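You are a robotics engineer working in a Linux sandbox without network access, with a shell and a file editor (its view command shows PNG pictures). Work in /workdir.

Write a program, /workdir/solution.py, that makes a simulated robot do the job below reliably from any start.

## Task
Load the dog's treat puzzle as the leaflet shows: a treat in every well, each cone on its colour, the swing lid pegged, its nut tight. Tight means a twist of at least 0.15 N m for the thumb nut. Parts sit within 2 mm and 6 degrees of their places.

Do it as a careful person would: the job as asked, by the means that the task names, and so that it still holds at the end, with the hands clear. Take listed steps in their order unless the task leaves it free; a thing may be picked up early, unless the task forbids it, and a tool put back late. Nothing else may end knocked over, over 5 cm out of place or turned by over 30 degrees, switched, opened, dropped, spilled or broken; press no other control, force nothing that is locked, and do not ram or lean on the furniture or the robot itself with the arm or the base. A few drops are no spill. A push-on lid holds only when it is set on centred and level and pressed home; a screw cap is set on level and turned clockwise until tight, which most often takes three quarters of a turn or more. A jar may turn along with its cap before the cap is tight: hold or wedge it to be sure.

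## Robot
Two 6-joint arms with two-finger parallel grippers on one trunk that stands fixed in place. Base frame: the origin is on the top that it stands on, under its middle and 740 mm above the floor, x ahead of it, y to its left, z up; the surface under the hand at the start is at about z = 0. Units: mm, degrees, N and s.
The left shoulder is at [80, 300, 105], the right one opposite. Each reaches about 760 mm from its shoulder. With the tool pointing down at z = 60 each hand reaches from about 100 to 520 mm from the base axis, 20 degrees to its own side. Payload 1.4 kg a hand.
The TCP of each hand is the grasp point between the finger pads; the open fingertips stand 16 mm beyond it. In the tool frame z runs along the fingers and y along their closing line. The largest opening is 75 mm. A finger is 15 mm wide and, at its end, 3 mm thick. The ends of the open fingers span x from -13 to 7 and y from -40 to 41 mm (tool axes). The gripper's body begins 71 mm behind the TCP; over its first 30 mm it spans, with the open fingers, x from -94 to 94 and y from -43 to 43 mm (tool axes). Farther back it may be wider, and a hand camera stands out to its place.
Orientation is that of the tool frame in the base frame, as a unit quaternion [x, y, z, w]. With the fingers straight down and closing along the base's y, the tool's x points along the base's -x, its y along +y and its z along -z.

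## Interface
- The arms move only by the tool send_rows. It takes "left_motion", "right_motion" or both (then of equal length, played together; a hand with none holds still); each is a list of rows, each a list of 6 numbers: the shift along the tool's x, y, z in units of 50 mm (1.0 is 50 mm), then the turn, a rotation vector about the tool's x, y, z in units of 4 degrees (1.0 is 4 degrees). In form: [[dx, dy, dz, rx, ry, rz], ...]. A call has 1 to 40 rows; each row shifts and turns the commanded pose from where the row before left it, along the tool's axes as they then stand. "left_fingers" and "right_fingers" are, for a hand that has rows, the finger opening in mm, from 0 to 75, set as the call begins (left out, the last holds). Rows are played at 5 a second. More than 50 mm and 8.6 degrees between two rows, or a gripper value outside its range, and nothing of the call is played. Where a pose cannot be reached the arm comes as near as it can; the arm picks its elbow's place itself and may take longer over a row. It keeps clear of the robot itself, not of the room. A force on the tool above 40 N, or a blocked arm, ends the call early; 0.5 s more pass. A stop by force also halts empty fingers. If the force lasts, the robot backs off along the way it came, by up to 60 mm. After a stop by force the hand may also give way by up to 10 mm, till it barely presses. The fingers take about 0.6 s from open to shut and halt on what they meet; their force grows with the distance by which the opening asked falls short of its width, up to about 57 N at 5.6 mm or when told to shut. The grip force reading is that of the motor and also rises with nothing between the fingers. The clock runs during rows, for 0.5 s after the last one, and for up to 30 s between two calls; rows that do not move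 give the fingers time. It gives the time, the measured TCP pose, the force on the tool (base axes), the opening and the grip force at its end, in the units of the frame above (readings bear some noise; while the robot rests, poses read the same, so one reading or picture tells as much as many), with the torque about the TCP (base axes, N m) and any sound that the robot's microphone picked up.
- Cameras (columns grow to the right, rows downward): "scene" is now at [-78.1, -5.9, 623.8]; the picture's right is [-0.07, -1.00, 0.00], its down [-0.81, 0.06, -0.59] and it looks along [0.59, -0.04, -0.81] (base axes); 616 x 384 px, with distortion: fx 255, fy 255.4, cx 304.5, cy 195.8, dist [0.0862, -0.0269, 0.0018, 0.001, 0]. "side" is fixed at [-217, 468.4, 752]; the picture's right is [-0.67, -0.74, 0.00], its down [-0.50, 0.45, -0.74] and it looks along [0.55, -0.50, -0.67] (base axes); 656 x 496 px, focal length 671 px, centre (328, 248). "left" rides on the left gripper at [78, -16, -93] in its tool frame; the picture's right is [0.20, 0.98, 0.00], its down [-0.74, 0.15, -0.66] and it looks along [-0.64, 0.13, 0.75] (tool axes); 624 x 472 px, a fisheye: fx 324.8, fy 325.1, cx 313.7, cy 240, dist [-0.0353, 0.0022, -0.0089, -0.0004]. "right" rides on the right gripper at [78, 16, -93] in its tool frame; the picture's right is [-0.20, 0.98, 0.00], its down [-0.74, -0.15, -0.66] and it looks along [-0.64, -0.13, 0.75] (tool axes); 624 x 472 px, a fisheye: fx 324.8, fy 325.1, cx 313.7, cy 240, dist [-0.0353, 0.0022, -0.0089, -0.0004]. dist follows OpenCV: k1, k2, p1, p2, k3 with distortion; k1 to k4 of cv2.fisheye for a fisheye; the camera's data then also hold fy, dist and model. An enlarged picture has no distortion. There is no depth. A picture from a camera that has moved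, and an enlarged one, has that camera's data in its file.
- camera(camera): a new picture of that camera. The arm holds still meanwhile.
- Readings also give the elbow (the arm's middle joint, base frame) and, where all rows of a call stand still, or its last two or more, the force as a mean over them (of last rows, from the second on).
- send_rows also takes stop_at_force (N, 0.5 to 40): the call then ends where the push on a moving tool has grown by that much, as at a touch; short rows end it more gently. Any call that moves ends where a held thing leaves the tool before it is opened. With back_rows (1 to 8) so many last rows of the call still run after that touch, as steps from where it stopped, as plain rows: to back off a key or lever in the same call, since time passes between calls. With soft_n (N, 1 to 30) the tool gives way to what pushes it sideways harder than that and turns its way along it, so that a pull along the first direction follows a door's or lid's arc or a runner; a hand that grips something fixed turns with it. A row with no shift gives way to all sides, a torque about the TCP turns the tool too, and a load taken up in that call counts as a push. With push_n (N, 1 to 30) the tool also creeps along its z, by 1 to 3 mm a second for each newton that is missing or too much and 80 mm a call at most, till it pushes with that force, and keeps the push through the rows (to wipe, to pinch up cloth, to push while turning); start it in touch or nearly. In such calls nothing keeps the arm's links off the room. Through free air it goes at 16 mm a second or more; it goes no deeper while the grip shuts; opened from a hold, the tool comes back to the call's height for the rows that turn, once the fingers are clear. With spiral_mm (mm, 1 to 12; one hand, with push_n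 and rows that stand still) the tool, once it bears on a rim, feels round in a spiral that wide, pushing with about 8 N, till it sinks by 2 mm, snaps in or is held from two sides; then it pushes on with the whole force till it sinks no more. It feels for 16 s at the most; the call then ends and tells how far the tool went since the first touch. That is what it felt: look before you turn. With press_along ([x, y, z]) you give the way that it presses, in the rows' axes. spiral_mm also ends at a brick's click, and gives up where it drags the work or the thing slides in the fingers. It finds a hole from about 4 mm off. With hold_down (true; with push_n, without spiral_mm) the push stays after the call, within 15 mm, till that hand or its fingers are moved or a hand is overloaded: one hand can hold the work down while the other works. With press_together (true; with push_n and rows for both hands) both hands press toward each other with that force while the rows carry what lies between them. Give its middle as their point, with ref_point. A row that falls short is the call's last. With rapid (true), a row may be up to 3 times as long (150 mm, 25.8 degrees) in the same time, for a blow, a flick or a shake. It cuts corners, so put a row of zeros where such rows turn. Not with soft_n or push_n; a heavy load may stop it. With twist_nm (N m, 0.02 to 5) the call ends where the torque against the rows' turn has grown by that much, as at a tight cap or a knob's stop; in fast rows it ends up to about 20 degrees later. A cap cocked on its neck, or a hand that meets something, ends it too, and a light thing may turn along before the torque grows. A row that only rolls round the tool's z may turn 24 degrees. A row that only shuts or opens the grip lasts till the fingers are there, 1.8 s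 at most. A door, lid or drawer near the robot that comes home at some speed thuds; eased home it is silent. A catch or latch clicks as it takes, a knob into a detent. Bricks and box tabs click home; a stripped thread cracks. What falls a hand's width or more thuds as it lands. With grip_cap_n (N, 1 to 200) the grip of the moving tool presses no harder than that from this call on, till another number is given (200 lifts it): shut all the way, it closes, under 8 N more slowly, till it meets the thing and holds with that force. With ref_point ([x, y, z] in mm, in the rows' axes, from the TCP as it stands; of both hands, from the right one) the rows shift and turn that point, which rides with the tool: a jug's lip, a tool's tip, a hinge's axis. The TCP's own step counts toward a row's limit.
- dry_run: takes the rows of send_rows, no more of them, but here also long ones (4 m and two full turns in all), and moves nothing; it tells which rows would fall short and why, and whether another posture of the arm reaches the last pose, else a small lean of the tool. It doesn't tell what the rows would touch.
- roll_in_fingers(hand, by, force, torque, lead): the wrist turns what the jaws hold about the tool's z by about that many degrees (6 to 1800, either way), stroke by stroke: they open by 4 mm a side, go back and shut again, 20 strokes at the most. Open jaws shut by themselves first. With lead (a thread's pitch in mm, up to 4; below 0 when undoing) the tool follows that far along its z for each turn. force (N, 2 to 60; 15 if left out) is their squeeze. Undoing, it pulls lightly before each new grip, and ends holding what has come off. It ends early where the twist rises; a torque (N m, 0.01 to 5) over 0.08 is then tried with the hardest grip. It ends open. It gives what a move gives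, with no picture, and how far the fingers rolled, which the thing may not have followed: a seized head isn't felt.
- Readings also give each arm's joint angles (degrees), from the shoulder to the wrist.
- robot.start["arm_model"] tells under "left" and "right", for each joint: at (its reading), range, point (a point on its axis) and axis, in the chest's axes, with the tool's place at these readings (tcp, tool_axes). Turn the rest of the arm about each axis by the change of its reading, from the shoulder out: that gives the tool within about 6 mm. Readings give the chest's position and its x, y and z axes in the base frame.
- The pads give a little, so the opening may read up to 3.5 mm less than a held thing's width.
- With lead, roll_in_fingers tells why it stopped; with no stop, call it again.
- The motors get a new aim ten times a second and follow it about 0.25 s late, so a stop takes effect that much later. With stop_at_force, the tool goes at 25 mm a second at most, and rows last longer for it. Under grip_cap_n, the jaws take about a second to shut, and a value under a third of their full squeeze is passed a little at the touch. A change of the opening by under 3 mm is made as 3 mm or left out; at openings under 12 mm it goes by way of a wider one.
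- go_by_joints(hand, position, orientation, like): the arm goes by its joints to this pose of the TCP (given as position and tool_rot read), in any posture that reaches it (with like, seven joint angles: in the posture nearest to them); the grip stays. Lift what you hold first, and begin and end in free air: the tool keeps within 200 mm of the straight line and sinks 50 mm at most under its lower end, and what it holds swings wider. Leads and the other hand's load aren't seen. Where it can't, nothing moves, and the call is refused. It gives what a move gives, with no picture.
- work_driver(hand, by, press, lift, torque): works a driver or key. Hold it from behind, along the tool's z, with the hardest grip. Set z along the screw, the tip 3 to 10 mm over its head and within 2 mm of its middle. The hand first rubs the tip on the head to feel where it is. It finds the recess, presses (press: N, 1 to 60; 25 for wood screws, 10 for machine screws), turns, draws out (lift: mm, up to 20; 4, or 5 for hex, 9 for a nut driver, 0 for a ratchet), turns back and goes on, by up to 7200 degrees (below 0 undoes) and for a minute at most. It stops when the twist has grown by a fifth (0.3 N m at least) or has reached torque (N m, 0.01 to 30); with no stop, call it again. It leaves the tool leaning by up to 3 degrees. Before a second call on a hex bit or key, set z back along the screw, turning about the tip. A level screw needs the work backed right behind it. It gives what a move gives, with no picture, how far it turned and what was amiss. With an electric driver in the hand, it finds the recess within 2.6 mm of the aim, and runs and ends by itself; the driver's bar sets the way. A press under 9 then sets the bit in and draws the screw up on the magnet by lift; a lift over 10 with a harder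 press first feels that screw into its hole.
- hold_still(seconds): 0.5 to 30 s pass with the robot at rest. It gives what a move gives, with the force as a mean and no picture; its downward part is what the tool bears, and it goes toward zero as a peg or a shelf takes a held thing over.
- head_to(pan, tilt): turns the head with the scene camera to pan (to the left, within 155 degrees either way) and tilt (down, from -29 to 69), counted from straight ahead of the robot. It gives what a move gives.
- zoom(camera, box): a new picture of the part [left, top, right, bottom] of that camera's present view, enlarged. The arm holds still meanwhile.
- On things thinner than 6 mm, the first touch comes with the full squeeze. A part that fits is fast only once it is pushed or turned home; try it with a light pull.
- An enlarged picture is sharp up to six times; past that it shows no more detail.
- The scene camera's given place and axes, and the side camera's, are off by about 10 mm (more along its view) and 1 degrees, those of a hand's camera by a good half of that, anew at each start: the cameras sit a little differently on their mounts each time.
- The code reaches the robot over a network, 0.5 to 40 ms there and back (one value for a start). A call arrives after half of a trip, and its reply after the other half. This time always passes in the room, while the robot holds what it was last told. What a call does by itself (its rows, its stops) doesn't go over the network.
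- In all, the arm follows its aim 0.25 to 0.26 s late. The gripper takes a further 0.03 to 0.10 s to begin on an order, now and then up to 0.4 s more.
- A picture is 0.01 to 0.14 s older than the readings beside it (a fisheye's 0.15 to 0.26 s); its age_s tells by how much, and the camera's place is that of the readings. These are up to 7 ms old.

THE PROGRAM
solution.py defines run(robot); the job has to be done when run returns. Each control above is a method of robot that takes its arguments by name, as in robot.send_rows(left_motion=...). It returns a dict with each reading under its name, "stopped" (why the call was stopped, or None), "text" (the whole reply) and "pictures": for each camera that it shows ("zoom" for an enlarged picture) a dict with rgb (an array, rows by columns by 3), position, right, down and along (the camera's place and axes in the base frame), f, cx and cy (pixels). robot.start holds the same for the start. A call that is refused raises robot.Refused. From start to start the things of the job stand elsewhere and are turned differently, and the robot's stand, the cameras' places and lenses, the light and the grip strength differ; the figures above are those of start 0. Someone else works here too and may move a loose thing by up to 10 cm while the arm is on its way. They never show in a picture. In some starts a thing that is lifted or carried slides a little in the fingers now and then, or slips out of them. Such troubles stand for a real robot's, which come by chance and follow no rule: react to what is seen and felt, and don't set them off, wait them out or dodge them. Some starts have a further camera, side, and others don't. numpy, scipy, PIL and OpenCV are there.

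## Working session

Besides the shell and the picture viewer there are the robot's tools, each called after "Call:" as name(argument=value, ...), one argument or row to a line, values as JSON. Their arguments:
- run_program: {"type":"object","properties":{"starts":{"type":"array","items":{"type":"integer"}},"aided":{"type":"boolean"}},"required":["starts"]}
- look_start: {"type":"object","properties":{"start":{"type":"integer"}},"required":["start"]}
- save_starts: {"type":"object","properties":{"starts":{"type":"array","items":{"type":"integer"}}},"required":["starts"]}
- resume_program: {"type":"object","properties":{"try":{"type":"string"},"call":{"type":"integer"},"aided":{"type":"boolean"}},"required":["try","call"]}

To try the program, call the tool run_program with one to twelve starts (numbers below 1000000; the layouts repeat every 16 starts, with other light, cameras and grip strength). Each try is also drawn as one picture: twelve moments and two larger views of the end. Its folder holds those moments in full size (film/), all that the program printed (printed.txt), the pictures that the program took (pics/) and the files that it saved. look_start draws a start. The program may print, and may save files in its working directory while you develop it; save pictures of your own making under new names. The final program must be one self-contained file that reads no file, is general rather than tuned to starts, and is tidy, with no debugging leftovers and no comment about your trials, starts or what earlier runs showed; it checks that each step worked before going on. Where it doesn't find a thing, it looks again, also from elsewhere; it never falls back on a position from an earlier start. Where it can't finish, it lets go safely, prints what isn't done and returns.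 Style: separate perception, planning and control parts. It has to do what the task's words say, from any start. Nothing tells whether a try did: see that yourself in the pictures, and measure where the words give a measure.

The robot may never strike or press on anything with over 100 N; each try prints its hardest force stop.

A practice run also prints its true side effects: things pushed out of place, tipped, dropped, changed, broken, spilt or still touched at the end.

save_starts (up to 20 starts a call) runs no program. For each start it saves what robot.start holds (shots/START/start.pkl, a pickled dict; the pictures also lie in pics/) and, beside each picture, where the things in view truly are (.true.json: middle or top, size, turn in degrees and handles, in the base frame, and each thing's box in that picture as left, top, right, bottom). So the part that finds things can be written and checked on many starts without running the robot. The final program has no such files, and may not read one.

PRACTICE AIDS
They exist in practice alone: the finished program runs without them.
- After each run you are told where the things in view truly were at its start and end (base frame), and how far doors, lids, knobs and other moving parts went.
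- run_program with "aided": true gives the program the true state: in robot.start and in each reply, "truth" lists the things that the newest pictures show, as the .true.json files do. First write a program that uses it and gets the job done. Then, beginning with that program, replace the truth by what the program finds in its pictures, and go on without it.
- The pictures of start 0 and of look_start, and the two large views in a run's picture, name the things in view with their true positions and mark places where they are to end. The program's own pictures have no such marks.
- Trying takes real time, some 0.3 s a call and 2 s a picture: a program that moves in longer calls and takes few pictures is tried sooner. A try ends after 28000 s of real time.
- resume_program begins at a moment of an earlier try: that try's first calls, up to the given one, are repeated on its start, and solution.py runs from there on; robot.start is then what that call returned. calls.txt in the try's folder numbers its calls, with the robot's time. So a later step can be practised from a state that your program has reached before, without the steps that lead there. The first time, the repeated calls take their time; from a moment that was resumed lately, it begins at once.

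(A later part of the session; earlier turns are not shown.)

```bash
cd /workdir && wc -l prog/*.py && cat build.sh && ls runs | tail -5
```

```text
  117 prog/a_geometry.py
  150 prog/b_puzzle.py
  440 prog/c_perception.py
  448 prog/d_planning.py
  283 prog/e_control.py
  160 prog/f_lookout.py
  275 prog/g_job.py
 1873 total
#!/bin/sh
# build.sh [final] | build.sh [experiment.py or -] [checkpoint]
cd /workdir; cat prog/[a-z]_*.py > solution.py
if [ "$1" != final ]; then
  cat devtail.py >> solution.py
  [ -f "$1" ] && cat "$1" >> solution.py
  [ -n "$2" ] && python3 -c "import sys,zlib,base64; print('_RESUME =', base64.b64encode(zlib.compress(open('$2','rb').read())))" >> solution.py
fi
(cd tmp; PYTHONPATH=..:$PYTHONPATH python3 -B -c "import solution") && wc -l solution.py
032_start45
032_start46
032_start47
033_start40
034_start40
```

```bash
cd /workdir && cat prog/g_job.py
```

```text
# ======================================================================================================================
# The job
# ======================================================================================================================

HOVER = 4.5         # of a part over its place while the camera centres it
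OVERSHOOT = 1.5     # by which the aim lies under a part's seat
FLEX = 1.2          # by which a hand that presses reads lower than it is
SPIRALS = (4, 5, 6)     # radii within which a part feels for its way in, one after the other
SNUG, TIGHT = 0.25, 0.6     # N m at which the nut has met the spacer, and to which it is then drawn up
SETBACKS = 8        # in a row, after which a step is given up


class Job:
    def __init__(self, robot):
        self.robot, self.troubles = robot, (Setback, robot.Refused)
        self.steps = leaflet_steps()
        self.table = Table(sum(self.steps, []))
        self.body = Body(robot, self.table)
        self.lookout = Lookout(self.body, self.table)

    # --------------------------------------------------------------------------------------------------------- taking

    def choose_grasp(self, arm, move):
        """The tool's pose in the frame of the thing."""
        thing, options = move.thing, grasps(move.thing.kind)
        cost = rate_taking(arm.model, thing.kind, thing.pose, self.table.blocks(thing)) + move.onward[:, None]
        return options[arm.choose(thing.pose @ options, cost, f"take the {thing.kind.name}")]

    def take(self, arm, move):
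        """Takes the thing; False if it turns out to lie otherwise than the move was planned for."""
        thing, kind, lean = move.thing, move.thing.kind, lean_of(move.thing.pose)
        self.table.letdowns.append((arm.side, thing))
        tool, near = thing.pose @ self.choose_grasp(arm, move), arm.model.radius(thing.middle) < NEAR_FOOT
        arm.cross(plan_look(arm.model, thing.middle) if near else tool, opening=kind.width + 2 * JAW_PLAY)
        self.lookout.find_thing(arm, thing)
        if abs(lean_of(thing.pose) - lean) > 30:
            return False
        grasp = self.choose_grasp(arm, move)
        tips = apply(thing.pose @ grasp, [0, 0, FINGERTIP])
        arm.hover(shift(0, 0, thing.points[:, 2].max() - tips[2] + 10) @ thing.pose @ grasp, within=2)
        self.lookout.see_thing(arm, thing)
        if arm.lower(thing.pose @ grasp, stage=12) > HELD_UP:
            raise Setback(f"the fingers met something beside the {kind.name}")
        hold = inv(arm.pose) @ thing.pose
        hold[1, 3] = -hold[1, 2] * kind.waist
        arm.grip(kind, hold)
        self.table.remove(thing)
        arm.rise(straight=40 if self.table.level(thing.middle) >= BOARD_TOP else 22)
        return True

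    # -------------------------------------------------------------------------------------------------------- placing

    def choose_heading(self, arm, place):
        """How the load is to be turned at its place. The nut needs room to turn on from there."""
        turns = headings(place.kind)
        cost = rate_placing(arm.model, self.table, place, turns @ inv(arm.hold))
        if place.thread:
            cost = cost + sum(weight * np.isinf(np.roll(cost, steps)) for steps, weight in ((1, 4), (2, 1)))
        tools = place.pose(self.table.board, place.release) @ turns @ inv(arm.hold)
        return turns[arm.choose(tools, cost, f"bring the {place.kind.name} to its place")]

    def bring(self, arm, place):
        """Carries the load to just over the mouth of its place.

        Returns the tool's pose with the load at the level of the board, and how far the mouth is off that."""
        for _ in range(3):
            heading, board, hold = self.choose_heading(arm, place), self.table.board, arm.hold
            arm.cross(place.pose(board, place.entry) @ heading @ inv(hold))
            self.lookout.see_load(arm)
            target, aside = self.lookout.see_place(arm, place)
            if norm(gap(self.table.board, board)) < 10 and norm(gap(arm.hold, hold)) < 6:
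                break
        for attempt in range(7):
            aim = shift(aside + (place.entry + HOVER) * UP) @ target @ heading @ inv(arm.hold)
            miss = gap(aim @ arm.hold, arm.pose @ arm.hold)[:3]
            if attempt and norm(miss * [1, 1, 0.2]) < place.leeway + 0.1 * (attempt - 1):
                break
            if attempt == 0 or norm(miss) > 8:
                arm.hover(aim, within=1.2)
            else:
                arm.settle(aim, within=0.8)
            self.lookout.see_load(arm)
            target = place.pose(self.lookout.see_board(arm)[1], 0)
        return target @ heading @ inv(arm.hold), aside

    def insert(self, arm, place, tool, aside):
        """Lowers the load into its place, feeling for the way where it is held up."""
        depth = place.entry - place.release
        if norm(aside) > 1.2:
            if arm.lower(shift(aside + (place.entry - 7) * UP) @ tool, free_to=7) > HELD_UP:
                raise Setback("the peg missed the hole in the lid")
            arm.line(shift((place.entry - 7) * UP) @ tool, step=2.0)
        home = shift(0, 0, place.release - OVERSHOOT) @ tool
        left, limit = arm.lower(home, free_to=depth + OVERSHOOT) - OVERSHOOT, min(depth / 2, 0.6 * HELD_UP)
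        for radius in SPIRALS:
            if left > limit:
                arm.feel_in(radius)
                left = arm.lower(shift(*gap(arm.pose, home)[:2], 0) @ home, free_to=np.inf) - OVERSHOOT
                limit = min(depth / 2 - FLEX, HELD_UP)
        if left > limit or norm(gap(arm.pose, home)[:2]) > max(SPIRALS) + 1:
            raise Setback(f"the {place.kind.name} does not go into its place")

    def start_thread(self, arm, place):
        nut = place.pose(self.table.board)
        nut[:3, 3] = (arm.pose @ arm.hold)[:3, 3]
        stroke = plan_stroke(arm.model, self.table, place, inv(nut) @ arm.pose)
        if len(stroke):
            arm.twist(nut @ stroke, SNUG, swing=4.0)

    def put(self, arm, place):
        kind = place.kind
        for tries_left in (2, 1, 0):
            try:
                tool, aside = self.bring(arm, place)
                if kind is not TREAT:
                    self.insert(arm, place, tool, aside)
                break
            except Setback:
                if not tries_left or not arm.holding():
                    raise
                self.withdraw(arm)
        try:
            if place.thread:
                self.start_thread(arm, place)
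        finally:
            arm.let_go(NUT_PLAY if place.thread else 3.0)
        self.withdraw(arm)
        place.filled = self.lookout.inspect(arm, place)
        if not place.filled:
            raise Setback(f"the {kind.name} does not sit in its place")

    def tighten(self, place):
        """Screws the nut down stroke by stroke till it meets the spacer, and draws it up."""
        home = replace(place, seat=place.seat - place.thread, thread=0.0)
        side, stroke = plan_tightening(self.body.models, self.table, home)
        if len(stroke) < 5:
            raise Setback("no arm can turn the thumb nut")
        arm, above = self.body.use(side), shift(0, 0, place.thread + NUT.height + 4)
        arm.cross(above @ home.pose(self.table.board) @ stroke[0], opening=NUT.width + 2 * NUT_PLAY)
        for _ in range(2):
            arm.hover(above @ home.pose(self.lookout.see_board(arm)[1]) @ stroke[0], within=1.5)
        if arm.lower(home.pose(self.table.board) @ stroke[0], stage=12) > HELD_UP:
            raise Setback("the fingers met something beside the thumb nut")
        for _ in range(0, int(360 * (place.thread / THREAD_PITCH + 2)), STROKE_STEP * (len(stroke) - 1)):
            nut = home.pose(self.lookout.see_board(arm)[1])
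            arm.turn_back(nut @ stroke)
            arm.grip(NUT, inv(arm.pose) @ nut)
            try:
                tight = arm.twist(nut @ stroke, SNUG, swing=6.0) and arm.twist(nut @ stroke, TIGHT, swing=1.5)
            finally:
                arm.let_go(NUT_PLAY)
            if tight:
                break
        self.withdraw(arm)
        if not tight or not self.lookout.inspect(arm, home):
            raise Setback("the thumb nut is not tight")
        place.seat, place.thread = home.seat, home.thread

    @staticmethod
    def withdraw(arm):
        """Goes straight up till the hand and its load are free of whatever they may be in or around."""
        arm.rise(straight=np.clip(TRAVEL_HEIGHT - 5 - apply(arm.pose, arm.points)[:, 2].min(), 0, 45))

    def set_down(self, arm, spots):
        """Sets the load down on the first of the spots that suits the arm."""
        kind = arm.held
        with suppress(Setback):
            self.lookout.see_load(arm)
        tools, cost = rate_setting_down(arm.model, self.table, kind, arm.hold, spots)
        tool = tools[arm.choose(tools, cost, f"set the {kind.name} down")]
        arm.hover(shift(0, 0, 14) @ tool, within=2)
        arm.lower(shift(0, 0, -OVERSHOOT) @ tool)
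        self.table.loose.append(Thing(kind, arm.pose @ arm.hold))
        arm.let_go(3.0)
        self.withdraw(arm)

    # ------------------------------------------------------------------------------------------------------ the whole

    def advance(self, places):
        """Makes one move toward filling one of the places."""
        move = plan_move(self.body.models, self.table, places)
        if move is None or self.table.distrust(move.side, move.thing) > 4.5:
            self.lookout.search()
            move = plan_move(self.body.models, self.table, places)
        if move is None:
            raise Setback(f"no {places[0].kind.name} is in sight and in reach")
        arm = self.body.use(move.side)
        if not self.take(arm, move):
            return
        if move.spot is None:
            self.put(arm, move.place)
        else:
            self.set_down(arm, [move.spot])

    def free_hands(self):
        for arm in self.body.arms.values():
            if arm.parked is None:
                arm.held = arm.held if arm.holding() else None
                self.withdraw(arm)
            if arm.held is not None:
                self.set_down(arm, free_spots(self.table, arm.held))

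    def recover(self, places):
        """Empties the hands and looks at everything again. What is seen at one of the places may have fallen in."""
        self.free_hands()
        self.lookout.survey()
        for place in places:
            thing = self.table.thing_at(place)
            if thing is not None:
                arm = self.body.nearest_arm(thing.middle)
                arm.cross(plan_look(arm.model, thing.middle), opening=75)
                place.filled = self.lookout.inspect(arm, place)
                thing.pose = place.pose(self.table.board)
                if place.filled:
                    self.table.loose.remove(thing)

    def do_step(self, step):
        setbacks, troubled = 0, False
        while places := [place for place in step if not place.done]:
            try:
                if troubled:
                    self.recover(places)
                elif places[0].filled:
                    self.tighten(places[0])
                else:
                    self.advance(places)
                troubled = False
            except self.troubles:
                setbacks, troubled = setbacks + 1, True
                if setbacks >= SETBACKS + len(step) - len(places):
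                    raise

    def prepare(self):
        for tries_left in (2, 1, 0):
            try:
                self.lookout.get_bearings(View(self.robot.start["pictures"]["scene"]))
                return self.lookout.survey()
            except self.troubles:
                if not tries_left:
                    raise

    def work(self):
        for step in self.steps:
            self.do_step(step)

    def leave(self):
        """Sets down what a hand still holds, if need be straight below it, and takes the hands out of the way."""
        for arm in self.body.arms.values():
            if arm.held is not None:
                with suppress(*self.troubles):
                    self.free_hands()
            with suppress(*self.troubles):
                if arm.held is not None:
                    arm.lower(shift(0, 0, -apply(arm.pose, arm.points)[:, 2].min()) @ arm.pose)
                    arm.let_go(3.0)
                    self.withdraw(arm)
        with suppress(*self.troubles):
            self.body.park()

    def report(self):
        undone = [f"{place.kind.name} {'not tight' if place.filled else 'not in its place'}"
                  for place in self.table.places if not place.done]
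        print("Not done: " + ", ".join(undone) + "." if undone else "The puzzle is loaded.")


def run(robot):
    job = Job(robot)
    try:
        job.prepare()
        job.work()
    except job.troubles as trouble:
        print(f"Giving up: {trouble}.")
    finally:
        job.leave()
        job.report()
```

```bash
cd /workdir && cat prog/d_planning.py
```

```text
# ======================================================================================================================
# Planning
# ======================================================================================================================

DOWN = about("y", 180.0)
FINGERTIP = 16.0        # beyond the TCP
BITE = 6.0              # by which the fingertips reach past a part's axis
JAW_PLAY = 5.0          # on each side of a part that is to be taken
TRAVEL_HEIGHT = 92.0    # of the lowest point of the hand and its load
JOINT_MARGIN = 8.0
STRAIGHT_ELBOW = 20.0   # below this angle the arm is all but stretched out
NEAR_FOOT = 130.0       # within this radius of its foot, an arm's camera doesn't see what lies under the raised hand
SIGHTINGS = 7           # looks at the board that calibrate an arm
NUT_PLAY = 7.0          # on each side of the nut while the hand turns back
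STROKE_STEP = 5         # between the poses of a stroke
RELAY_COST = 2.0        # of setting a part down on its way
TILTS = np.arange(-180, 180, 5)
# Points of the left hand, each with the distance that the robot keeps between it and the axis of its own shoulder
HAND_BULK = np.array([[77, -19, -109, 54], [-7, 46, -60, 54], [-7, -46, -60, 54], [-49, 21, -86, 80], [-49, -21, -86, 80]])


class Kinematics:
    """One arm: a swivel, three pitch joints, a wrist yaw and a roll, with the errors that calibration has found."""

    def __init__(self, start, side):
        model, chest = start["arm_model"][side], np.array(start["chest position"])
        real = [i for i, axis in enumerate(model["axis"]) if any(axis)]
        self.zero = np.array(model["at"])[real]
        self.limits = np.array(model["range"])[real]
        self.limits[2, 0] = STRAIGHT_ELBOW
        self.points = np.array(model["point"])[real] + chest
        self.axes = unit(np.array(model["axis"])[real])
        self.tool = pose_of(model["tool_axes"], model["tcp"] + chest)
        self.base = self.points[0] * [1, 1, 0]
        self.outward = np.sign(self.base[1])
        square = np.r_[0, self.zero[1:4], 90, 0]
        square[3] += rotation_of(DOWN @ inv(self.forward(square)))[1]
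        links = self._links(square)
        self.points = np.array([apply(link, point) for link, point in zip(links, self.points)])
        self.axes = np.array([link[:3, :3] @ axis for link, axis in zip(links, self.axes)])
        self.tool, self.zero = links[-1] @ self.tool, square
        self.offsets, self.stand, self.camera_slip = np.zeros(6), np.eye(4), np.eye(4)

    def _links(self, joints):
        links, pose = [], np.eye(4)
        for point, axis, angle in zip(self.points, self.axes, np.moveaxis(joints - self.zero, -1, 0)):
            pose = pose @ shift(point) @ turn(np.multiply.outer(angle, axis)) @ shift(-point)
            links.append(pose)
        return links

    def forward(self, joints):
        """The tool's pose as the robot reads it."""
        return self._links(joints)[-1] @ self.tool

    def inverse(self, poses):
        """Elbow-up joint angles for poses as the robot reads them; out of reach, the elbow is past its limit."""
        wrist = np.r_[self.points[5, :2], self.points[4, 2]]
        motion = poses.reshape(-1, 4, 4) @ inv(self.tool)
        at = apply(motion, wrist[None])[:, 0] - self.base
        swivel = np.degrees(np.arctan2(at[:, 1], at[:, 0]))
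        pitch, yaw, roll = Rotation.from_matrix((about("z", -swivel) @ motion)[:, :3, :3]).as_euler("YXZ", True).T
        shoulder, elbow, knuckle, centre = (np.vstack([self.points[1:4], wrist]) - self.base) @ [1, 0, -1j]
        upper, fore = elbow - shoulder, knuckle - elbow
        span = norm(at[:, :2]) - 1j * at[:, 2] - (centre - knuckle) * np.exp(1j * np.radians(pitch)) - shoulder
        bend = np.arccos(np.clip((abs(span) ** 2 - abs(upper) ** 2 - abs(fore) ** 2) / (2 * abs(upper * fore)), -1, 1))
        bend -= np.angle(fore / upper)
        lift = np.angle(span / (upper + fore * np.exp(1j * bend)))
        lift, bend = np.degrees(lift), np.degrees(bend)
        turns = np.stack([swivel, lift, bend, pitch - lift - bend, yaw, roll], 1)
        return (self.zero + turns * np.sign(self.axes.sum(1))).reshape(poses.shape[:-2] + (6,))

    def pose(self, joints):
        """Where the tool truly is."""
        return self.stand @ self.forward(joints + self.offsets)

    def joints(self, poses):
        return self.inverse(inv(self.stand) @ poses) - self.offsets

    def camera(self, joints, reported):
        return self.pose(joints) @ inv(self.forward(joints)) @ reported @ self.camera_slip

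    def margin(self, joints):
        return np.minimum(joints - self.limits[:, 0], self.limits[:, 1] - joints).min(-1) - JOINT_MARGIN

    def body_room(self, joints):
        """The room between the hand and the arm's own shoulder and upper arm."""
        links = self._links(joints)
        bulk = apply(links[-1] @ self.tool, HAND_BULK[:, :3] * [1, self.outward, 1])
        shoulder = distance_to(apply(inv(links[0]), bulk), self.base + [33, 0, 0], self.base + [35, 0, 124])
        upper_arm = distance_to(apply(inv(links[1]), bulk), self.points[1], self.points[2]) - 8
        return (np.minimum(shoulder, upper_arm) - HAND_BULK[:, 3]).min(-1)

    def trespass(self, points):
        """From 0 to 1, how much the other arm or the head's mast is in the way to each point."""
        flat = points * [1, 1, 0]
        return np.maximum(ramp(norm(flat - self.base * [1, -1, 1]), 190, 110), ramp(distance_to(0 * UP, self.base, flat), 90, 70))

    def radius(self, point):
        return norm((point - self.base)[:2])

    def bearing(self, poses):
        offset = poses[..., :3, 3] - self.base
        return np.degrees(np.arctan2(offset[..., 1], offset[..., 0]))

    def polar(self, bearing, radius, z, heading=0.0, tilt=0.0):
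        """Tool poses around the arm's foot; a positive tilt points the fingers away from it."""
        return (shift(self.base + UP * z) @ about("z", bearing) @ shift(radius, 0, 0)
                @ about("z", heading) @ about("y", -tilt) @ DOWN)

    def calibrate(self, sightings, tip_rays):
        """Fits the errors to (joints, reported camera, board in the camera's frame) and to the rays of the fingertips.

        Returns the board's pose and the misfit, which is about 1 when all is well."""
        joints, reported, boards = (np.array(column) for column in zip(*sightings))
        first = levelled(reported[0] @ boards[0])
        mount = inv(self.forward(joints[0])) @ reported[0]
        noise = np.outer(norm(boards[:, :3, 3]) / 200, [0.4, 0.4, 0.4, 0.12, 0.12, 0.12])

        def adopt(x):
            self.offsets, self.camera_slip = x[:6], nudge(x[6:12])
            self.stand = shift(self.base + UP * x[12]) @ turn([x[13], x[14], 0]) @ shift(-self.base)
            return first @ nudge([x[15], x[16], 0, 0, 0, x[17]])

        def misses(x):
            error = inv(adopt(x)) @ self.camera(joints, reported) @ boards
            tips = apply(inv(mount @ self.camera_slip), [[4 + x[18], side * (39.3 + x[19]), FINGERTIP] for side in (-1, 1)])
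            return np.r_[(np.c_[error[:, :3, 3], rotation_of(error)] / noise).ravel(), np.cross(tips, tip_rays).ravel() / 0.2]

        x, left = solve(misses, [2] * 6 + [5, 5, 9] + [0.7] * 3 + [4, 1, 1, 50, 50, 10, 0.5, 0.4])
        return adopt(x), np.sqrt(np.mean(left ** 2))


# ---------------------------------------------------------------------------------------------------------- obstacles

def finger(side, opening):
    """Corners of one finger in the tool's frame."""
    sections = ((0, -4.5, 4.5, 2.5), (8, -8, 6, 4), (20, -13, 7, 7), (36, -16, 10, 16), (55, -20, 14, 27), (87, -24, 20, 30))
    return np.array([[x, side * (opening / 2 + y), FINGERTIP - up] for up, back, front, thick in sections
                     for x, share in ((back, 1), ((back + front) / 2, 0.9), (front, 0.5)) for y in (0, share * thick)])


def hand_points(opening):
    plate = [[x, y, -71] for x in (-94, -47, 0) for y in (-43, 0, 43)]
    camera = [[x, y, z] for x, z in ((50, -85), (94, -80), (94, -115)) for y in (-30, 0, 30)]
    wrist = [[x, y, z] for x, y in ((-90, 0), (-44, 42), (-44, -42)) for z in (-130, -200)]
    return np.vstack([finger(-1, opening), finger(1, opening), plate, camera, wrist])


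def block(pose, size, top, corner=0.0):
    """An upright prism with a rounded rectangle as its footprint."""
    return [*pose[:2, 3], np.radians(yaw_of(pose)), size[0] / 2 - corner, size[1] / 2 - corner, corner, top]


def post(point, radius, top):
    return block(shift(point), (2 * radius, 2 * radius), top, radius)


def block_around(thing):
    points = thing.points
    (x, y), size, yaw = cv2.minAreaRect(np.float32(points[:, :2]))
    corner = min(size) / 2 if lean_of(thing.pose) < 30 and thing.kind is not LID else 5
    return block(shift(x, y, 0) @ about("z", yaw), size, points[:, 2].max(), corner)


def clearance(points, blocks):
    """For each set of points, its least distance from the blocks; below 0 inside one."""
    least = np.full(points.shape[:-2], 50.0)
    for x, y, yaw, half_length, half_width, corner, top in blocks:
        local = (points[..., 0] - x + 1j * (points[..., 1] - y)) * np.exp(-1j * yaw)
        u, v = abs(local.real) - half_length, abs(local.imag) - half_width
        aside = np.hypot(np.maximum(u, 0), np.maximum(v, 0)) + np.minimum(np.maximum(u, v), 0) - corner
        least = np.minimum(least, np.maximum(aside, points[..., 2] - top).min(-1))
    return least


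@dataclass
class Table:
    """What is known of the things on the table."""
    places: list
    feet: list = field(default_factory=list)        # of the arms
    board: np.ndarray = None
    leaflet: np.ndarray = None
    trays: list = field(default_factory=list)
    loose: list = field(default_factory=list)
    holders: list = field(default_factory=list)     # the sockets in which the pegs stood
    letdowns: list = field(default_factory=list)    # (side, thing) where that arm could not take the thing

    def level(self, point):
        surfaces = [(thing.pose, LID_SIZE, BOARD_TOP + LID.height) for thing in self.placed(self.board) if thing.kind is LID]
        surfaces += [(self.board, BOARD_SIZE, BOARD_TOP), *((tray, TRAY_SIZE, TRAY_FLOOR) for tray in self.trays)]
        return next((z for pose, size, z in surfaces if np.all(abs(apply(inv(pose), point)[:2]) < np.divide(size, 2))), 0.0)

    def placed(self, board):
        return [Thing(place.kind, place.pose(board)) for place in self.places if place.filled]

    def cargo(self):
        """The solids that stand on the board, in its frame."""
        return [apply(thing.pose, solid) for thing in self.placed(np.eye(4)) if thing.kind is not TREAT
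                for solid in thing.kind.body.solids]

    def thing_at(self, place):
        return next(iter(Thing(place.kind, place.pose(self.board)).kin(self.loose, 26)), None)

    def note(self, thing):
        """Adds a loose thing, unless it is printed on the leaflet, part of the robot, in its place or known better."""
        printed = apply(inv(self.leaflet), thing.middle)
        if printed[0] > 0 and abs(printed[1]) < LEAFLET_WIDTH / 2 + 0.4 * printed[0]:
            return
        if not -60 < thing.middle[0] < 600 or abs(thing.middle[1]) > 700:
            return
        if min(norm((thing.middle - foot)[:2]) for foot in [*self.feet, 0 * UP]) < 62 or thing.kin(self.placed(self.board), 26):
            return
        known = thing.kin(self.loose, 18)
        if all(thing.doubt < other.doubt for other in known):
            self.loose = [other for other in self.loose if other not in known] + [thing]

    def remove(self, thing):
        """Notes that a thing has been taken. A peg that stood upright leaves its socket behind."""
        self.loose.remove(thing)
        self.letdowns = [(side, other) for side, other in self.letdowns if other is not thing]
        if thing.kind is PEG and lean_of(thing.pose) < 30:
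            self.holders.append(thing.middle)

    def distrust(self, side, thing):
        return 3 * thing.doubt + sum(4 if who == side else 2 for who, other in self.letdowns if thing.kin([other], 20))

    def walls(self):
        """What the hand cannot pass over: the head's mast and the leaning leaflet."""
        return [post([0, 0, 0], 28, 900), *(block(self.leaflet @ shift(150 + 0.42 * z, 0, 0), (300, LEAFLET_WIDTH + 30), z + 30)
                                            for z in range(0, 270, 30))]

    def blocks(self, without=None):
        out = [*self.walls(), post([0, 0, 0], 48, 60), *(post(holder, 12, 18) for holder in self.holders),
               *(post(foot, 42, 150) for foot in self.feet), *(block(shift(foot - [8, 0, 0]), (70, 205), 5) for foot in self.feet),
               block(self.board, BOARD_SIZE, BOARD_TOP, 24), post(apply(self.board, [*STUD, 0]), 5, BOARD_TOP + STUD_HEIGHT)]
        length, width = TRAY_SIZE
        for tray in self.trays:
            out.append(block(tray, TRAY_SIZE, TRAY_FLOOR - 2))
            for side in (-1, 1):
                out.append(block(tray @ shift(side * (length / 2 - 2), 0, 0), (4, width), TRAY_RIM))
                out.append(block(tray @ shift(0, side * (width / 2 - 2), 0), (length, 4), TRAY_RIM))
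        others = [thing for thing in self.loose if thing is not without and thing.doubt < 1.5]
        return out + [block_around(thing) for thing in others + self.placed(self.board)]


# ------------------------------------------------------------------------------------------------------------- grasps

def headings(kind):
    return about("z", np.arange(0, 360, kind.period or 15))


def grasps(kind):
    """Tool poses in the part's frame, by tilt about the closing line and by heading."""
    tilt = np.radians(TILTS)
    tips = np.c_[-BITE * np.sin(tilt), 0 * tilt, kind.waist + (kind.grip - kind.waist) * np.cos(tilt) + 3 * np.sin(2 * abs(tilt))]
    return headings(kind)[None] @ (shift(tips) @ about("y", TILTS) @ DOWN @ shift(0, 0, -FINGERTIP))[:, None]


def rate(arm, tools, opening, blocks, rise):
    """A cost for each tool pose, from which the hand must also be able to rise straight; infinite if it won't do."""
    cost = np.full(tools.shape[:-2], np.inf)
    usable = (tools[..., 2, 2] < -0.3) & (abs(tools[..., 2, 1]) < 0.35)
    if not usable.any():
        return cost
    poses = tools[usable]
    joints = arm.joints(poses)
    margin = np.minimum(arm.margin(joints), arm.margin(arm.joints(shift(0, 0, rise) @ poses)))
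    points, fingers = apply(poses, hand_points(opening)), 2 * len(finger(1, opening))
    near = [b for b in blocks if norm(poses[0, :2, 3] - b[:2]) < 300 + sum(b[3:6])]
    room = np.minimum(clearance(points[:, :fingers], near), clearance(points[:, fingers:], near) - 5)
    body_room = arm.body_room(joints)
    tilt = np.degrees(np.arccos(np.clip(-poses[:, 2, 2], -1, 1)))
    barred = (margin < 0) | (room < -4) | (body_room < -8) | (points[..., 2].min(1) < 0) | (points[:, fingers:, 2].min(1) < 8)
    cost[usable] = np.where(barred, np.inf, (tilt / 14) ** 2 + 0.5 * ramp(margin, 8, 0) ** 2 + 0.3 * (joints[:, 5] / 100) ** 2
                            + 1.5 * ramp(room, 8, 0) ** 2 + 3 * np.maximum(1 - room, 0) + 8 * ramp(body_room, 22, -8)
                            + 25 * arm.trespass(poses[:, :3, 3]))
    return cost


def rate_taking(arm, kind, pose, blocks):
    return rate(arm, pose @ grasps(kind), kind.width + 2 * JAW_PLAY, blocks, 20)


def rate_placing(arm, table, place, holds, without=None):
    """The same for tool poses in the part's frame at a place; it is good to have the rings in the camera's view."""
    tools = place.pose(table.board, place.release) @ holds
    cost = rate(arm, tools, place.kind.width + 6, table.blocks(without), place.entry - place.release + 8)
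    rings = apply(inv(tools), apply(table.board, [[*xy, 0] for xy in RINGS.values()]))
    return cost + 0.25 * ramp(rings[..., 0], 30, 70).sum(-1)


def rate_setting_down(arm, table, kind, hold, spots):
    """Tool poses by spot and heading with their costs. If the fingers stick out below the part, it has to drop a little."""
    tools = np.array(spots)[:, None] @ headings(kind) @ inv(hold)
    floors = np.array([table.level(spot[:3, 3]) for spot in spots])[:, None]
    drop = np.maximum(floors + 1 - apply(tools, hand_points(kind.width))[..., 2].min(-1), 0)
    tools[..., 2, 3] += drop
    cost = rate(arm, tools, kind.width + 2 * JAW_PLAY, table.blocks(), 22)
    return tools, cost + drop + 0.02 * np.arange(len(spots))[:, None]


def by_promise(tools, cost, count=20):
    """Indices of the usable tool poses, the cheapest first; each makes those like it less promising."""
    cost, turns = cost.copy(), tools[..., :3, :3].reshape(cost.shape + (9,))
    while count and np.isfinite(cost.min()):
        best, count = np.unravel_index(cost.argmin(), cost.shape), count - 1
        yield best
        cost += 3 * ramp(norm(turns - turns[best]), 0.7, 0)
        cost[best] = np.inf


def free_spots(table, kind, without=None):
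    """Poses on the table where a part can be set down with room around it, those within reach of both arms first."""
    spots = []
    for lean in kind.rests:
        radius = max(kind.width, kind.height) / 2 + 18
        rim = np.vstack([lathed([(radius, 0), (radius / 2, 0)], 12) + [x, 0, TRAY_FLOOR + 2]
                         for x in (np.linspace(-88, 88, 5) if kind is LID else [0])])
        grid = np.array([shift(x, y, 0) @ about("z", yaw) for x in range(110, 440, 30) for y in range(-330, 331, 30)
                         for yaw in (range(0, 180, 30) if kind is LID else [0])])
        grid = grid[clearance(apply(grid, rim), table.blocks(without)) > 0]
        grid = grid[np.argsort(np.max([norm(grid[:, :3, 3] - foot) for foot in table.feet], 0))[:12 if lean else 36]]
        spots += [shift(0, 0, table.level(spot[:3, 3])) @ spot @ about("z", yaw) @ kind.resting(lean)
                  for spot in grid for yaw in (range(0, 360, 45) if lean == 90 else [0])]
    return spots


@dataclass
class Move:
    """One arm takes a thing at one tilt and brings it to its place, or to a spot from where it can be taken better."""
    cost: float
    side: str = None
    thing: Thing = None
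    place: Place = None
    onward: np.ndarray = None     # by tilt, the cost of setting it down
    spot: np.ndarray = None


def plan_move(arms, table, places):
    """The best next move toward filling one of the places; None if no arm can do one."""
    moves, relays = [Move(np.inf)], []
    things = [thing for thing in table.loose if any(thing.kind is place.kind for place in places)]
    taking = {(side, thing): rate_taking(arm, thing.kind, thing.pose, table.blocks(thing)).min(1) + table.distrust(side, thing)
              for side, arm in arms.items() for thing in things}
    astray = [table.thing_at(place) for place in places]
    for place, itself in zip(places, astray):
        placing = {side: rate_placing(arm, table, place, grasps(place.kind), itself).min(1) for side, arm in arms.items()}
        for (side, thing), cost in taking.items():
            if thing.kind is place.kind and (thing is itself or itself is None and thing not in astray):
                moves.append(Move((cost + placing[side]).min(), side, thing, place, placing[side]))
                relays.append((cost.min() + np.min(list(placing.values())) + RELAY_COST, side, thing, place, placing))
    bound, side, thing, place, placing = min(relays, key=lambda relay: relay[0], default=[np.inf] * 5)
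    if bound < min(move.cost for move in moves):
        blocks = table.blocks(thing)
        for spot in free_spots(table, thing.kind, thing):
            if thing.kind is PEG and lean_of(spot) < 30:
                continue
            there = {other: rate_taking(arm, thing.kind, spot, blocks).min(1) for other, arm in arms.items()}
            onward = min((there[other] + placing[other]).min() for other in arms)
            moves.append(Move((taking[side, thing] + there[side]).min() + RELAY_COST + onward, side, thing, place, there[side], spot))
    best = min(moves, key=lambda move: move.cost)
    return best if np.isfinite(best.cost) else None


def plan_stroke(arm, table, place, grasp, any_heading=False):
    """Tool poses in the nut's frame that turn it clockwise as far as the arm can, from the grasp or the best heading."""
    ring = about("z", -np.arange(0, 360, STROKE_STEP)) @ grasp
    usable = np.isfinite(rate(arm, place.pose(table.board) @ ring, NUT.width + 2 * NUT_PLAY, table.blocks(), 15))
    runs = np.cumprod([np.roll(usable, -first) for first in range(len(ring) if any_heading else 1)], 1).sum(1)
    return np.roll(ring, -runs.argmax(), 0)[:runs.max()]


def plan_tightening(arms, table, place):
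    """The arm and the stroke with which the nut is best screwed down."""
    options = [(side, plan_stroke(arm, table, place, grasp, any_heading=True), abs(tilt))
               for side, arm in arms.items() for tilt, grasp in zip(TILTS, grasps(NUT)[:, 0]) if abs(tilt) <= 40]
    return max(options, key=lambda option: len(option[1]) * (1 - option[2] / 60))[:2]


# -------------------------------------------------------------------------------------------------------------- paths

def eased(arm, poses, points=None):
    """The poses tilted and pushed outward as far as the arm needs; with points, raised till those can travel."""
    each, room = np.arange(len(poses)), 3 if points is None else 16
    for _ in range(2):
        frames = about("z", arm.bearing(poses))
        options = turn(-np.arange(0, 50, 1.5)[:, None, None] * frames[:, :3, 1]) @ poses
        options[..., :3, 3] = poses[:, :3, 3]
        if points is not None:
            options[..., 2, 3] += np.maximum(TRAVEL_HEIGHT - apply(options, points)[..., 2].min(-1), 0)
        poses = options[np.minimum(arm.margin(arm.joints(options)), -0.5).argmax(0), each]
        if arm.body_room(arm.joints(poses)).min() >= room:
            break
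        options = shift(np.arange(0, 130, 4)[:, None, None] * frames[:, :3, 0]) @ poses
        poses = options[np.minimum(arm.body_room(arm.joints(options)), room).argmax(0), each]
    return poses


def plan_crossing(arm, first, last, points, walls):
    """Joint angles from one raised pose to another; the hand is drawn in on the way if a wall is in between."""
    best = None, -np.inf
    needed = min(10, *clearance(apply(np.array([first, last]), points), walls)) - 2
    for radius in (None, 280, 168):
        drawn_in = [arm.polar(arm.bearing(end), radius, 125.0) for end in (first, last)] if radius else []
        stations = arm.joints(np.array([first, *drawn_in, last]))
        joints = np.vstack([np.linspace(a, b, 2 + int(abs(b - a).max() / 5))[1:] for a, b in zip(stations, stations[1:])])
        poses = eased(arm, arm.pose(joints), points)
        spare = clearance(apply(poses, points), walls).min() - needed
        if spare > best[1]:
            best = arm.joints(poses), spare
        if spare >= 0:
            break
    return best[0]


def plan_look(arm, point):
    """A tool pose from which the hand's camera looks steeply down on a point. Near the foot the wrist has to bend aside."""
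    if arm.radius(point) < NEAR_FOOT:
        return arm.polar(arm.bearing(shift(point)), 160, 120.0, heading=-90.0 * arm.outward, tilt=-30.0)
    return arm.polar(arm.bearing(shift(point)), max(200, arm.radius(point) + 10), point[2] + 70, tilt=-8.0)


def plan_search(arm):
    """Tool poses from which the hand's camera sees all around the arm, and into the nook that its foot hides from the head."""
    around = [arm.polar(bearing * arm.outward, 230, 170.0, tilt=-12.0) for bearing in range(-60, 121, 45)]
    return around + [plan_look(arm, arm.polar(bearing * arm.outward, 90, 0.0)[:3, 3]) for bearing in (110, 60, 10)]


def plan_sightings(arm, lens, mount, table):
    """Tool poses, as unlike each other as can be, from which the hand's camera sees the whole board."""
    poses = np.array([arm.polar(arm.bearing(table.board) + aside, radius, z, heading, tilt)
                      for aside in (-18, 0, 18) for radius in (200, 260, 320, 380, 430) for z in (105.0, 145.0)
                      for heading in (-75, -40, 0, 40, 75) for tilt in (-10, 5, 18)])
    joints = arm.joints(poses)
    poses = poses[(arm.margin(joints) > 0) & (arm.body_room(joints) > 20)
                  & (clearance(apply(poses, hand_points(75)), table.walls()) > 25)]
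    wells = apply(table.board, [[*xy, 0] for xy in WELLS])
    shown = lens.inside(lens.pixels(apply(lens.pose @ inv(poses @ mount), wells)), 50).sum(1)
    slant = unit(apply(poses, mount[None, :3, 3])[:, 0] - table.board[:3, 3])[:, 2]
    quality = shown + 8 * np.minimum(slant, 0.7)
    poses = poses[quality >= min(quality.max() - 0.6, np.sort(quality)[-5 * SIGHTINGS:][0])]
    joints = arm.joints(poses) * [2, 1, 1, 1, 2, 0.5]
    chosen = [norm(joints - joints.mean(0)).argmin()]
    while len(chosen) < SIGHTINGS:
        chosen.append(norm(joints[:, None] - joints[chosen]).min(1).argmax())
    return poses[sorted(chosen, key=lambda i: joints[i, 5])]
```

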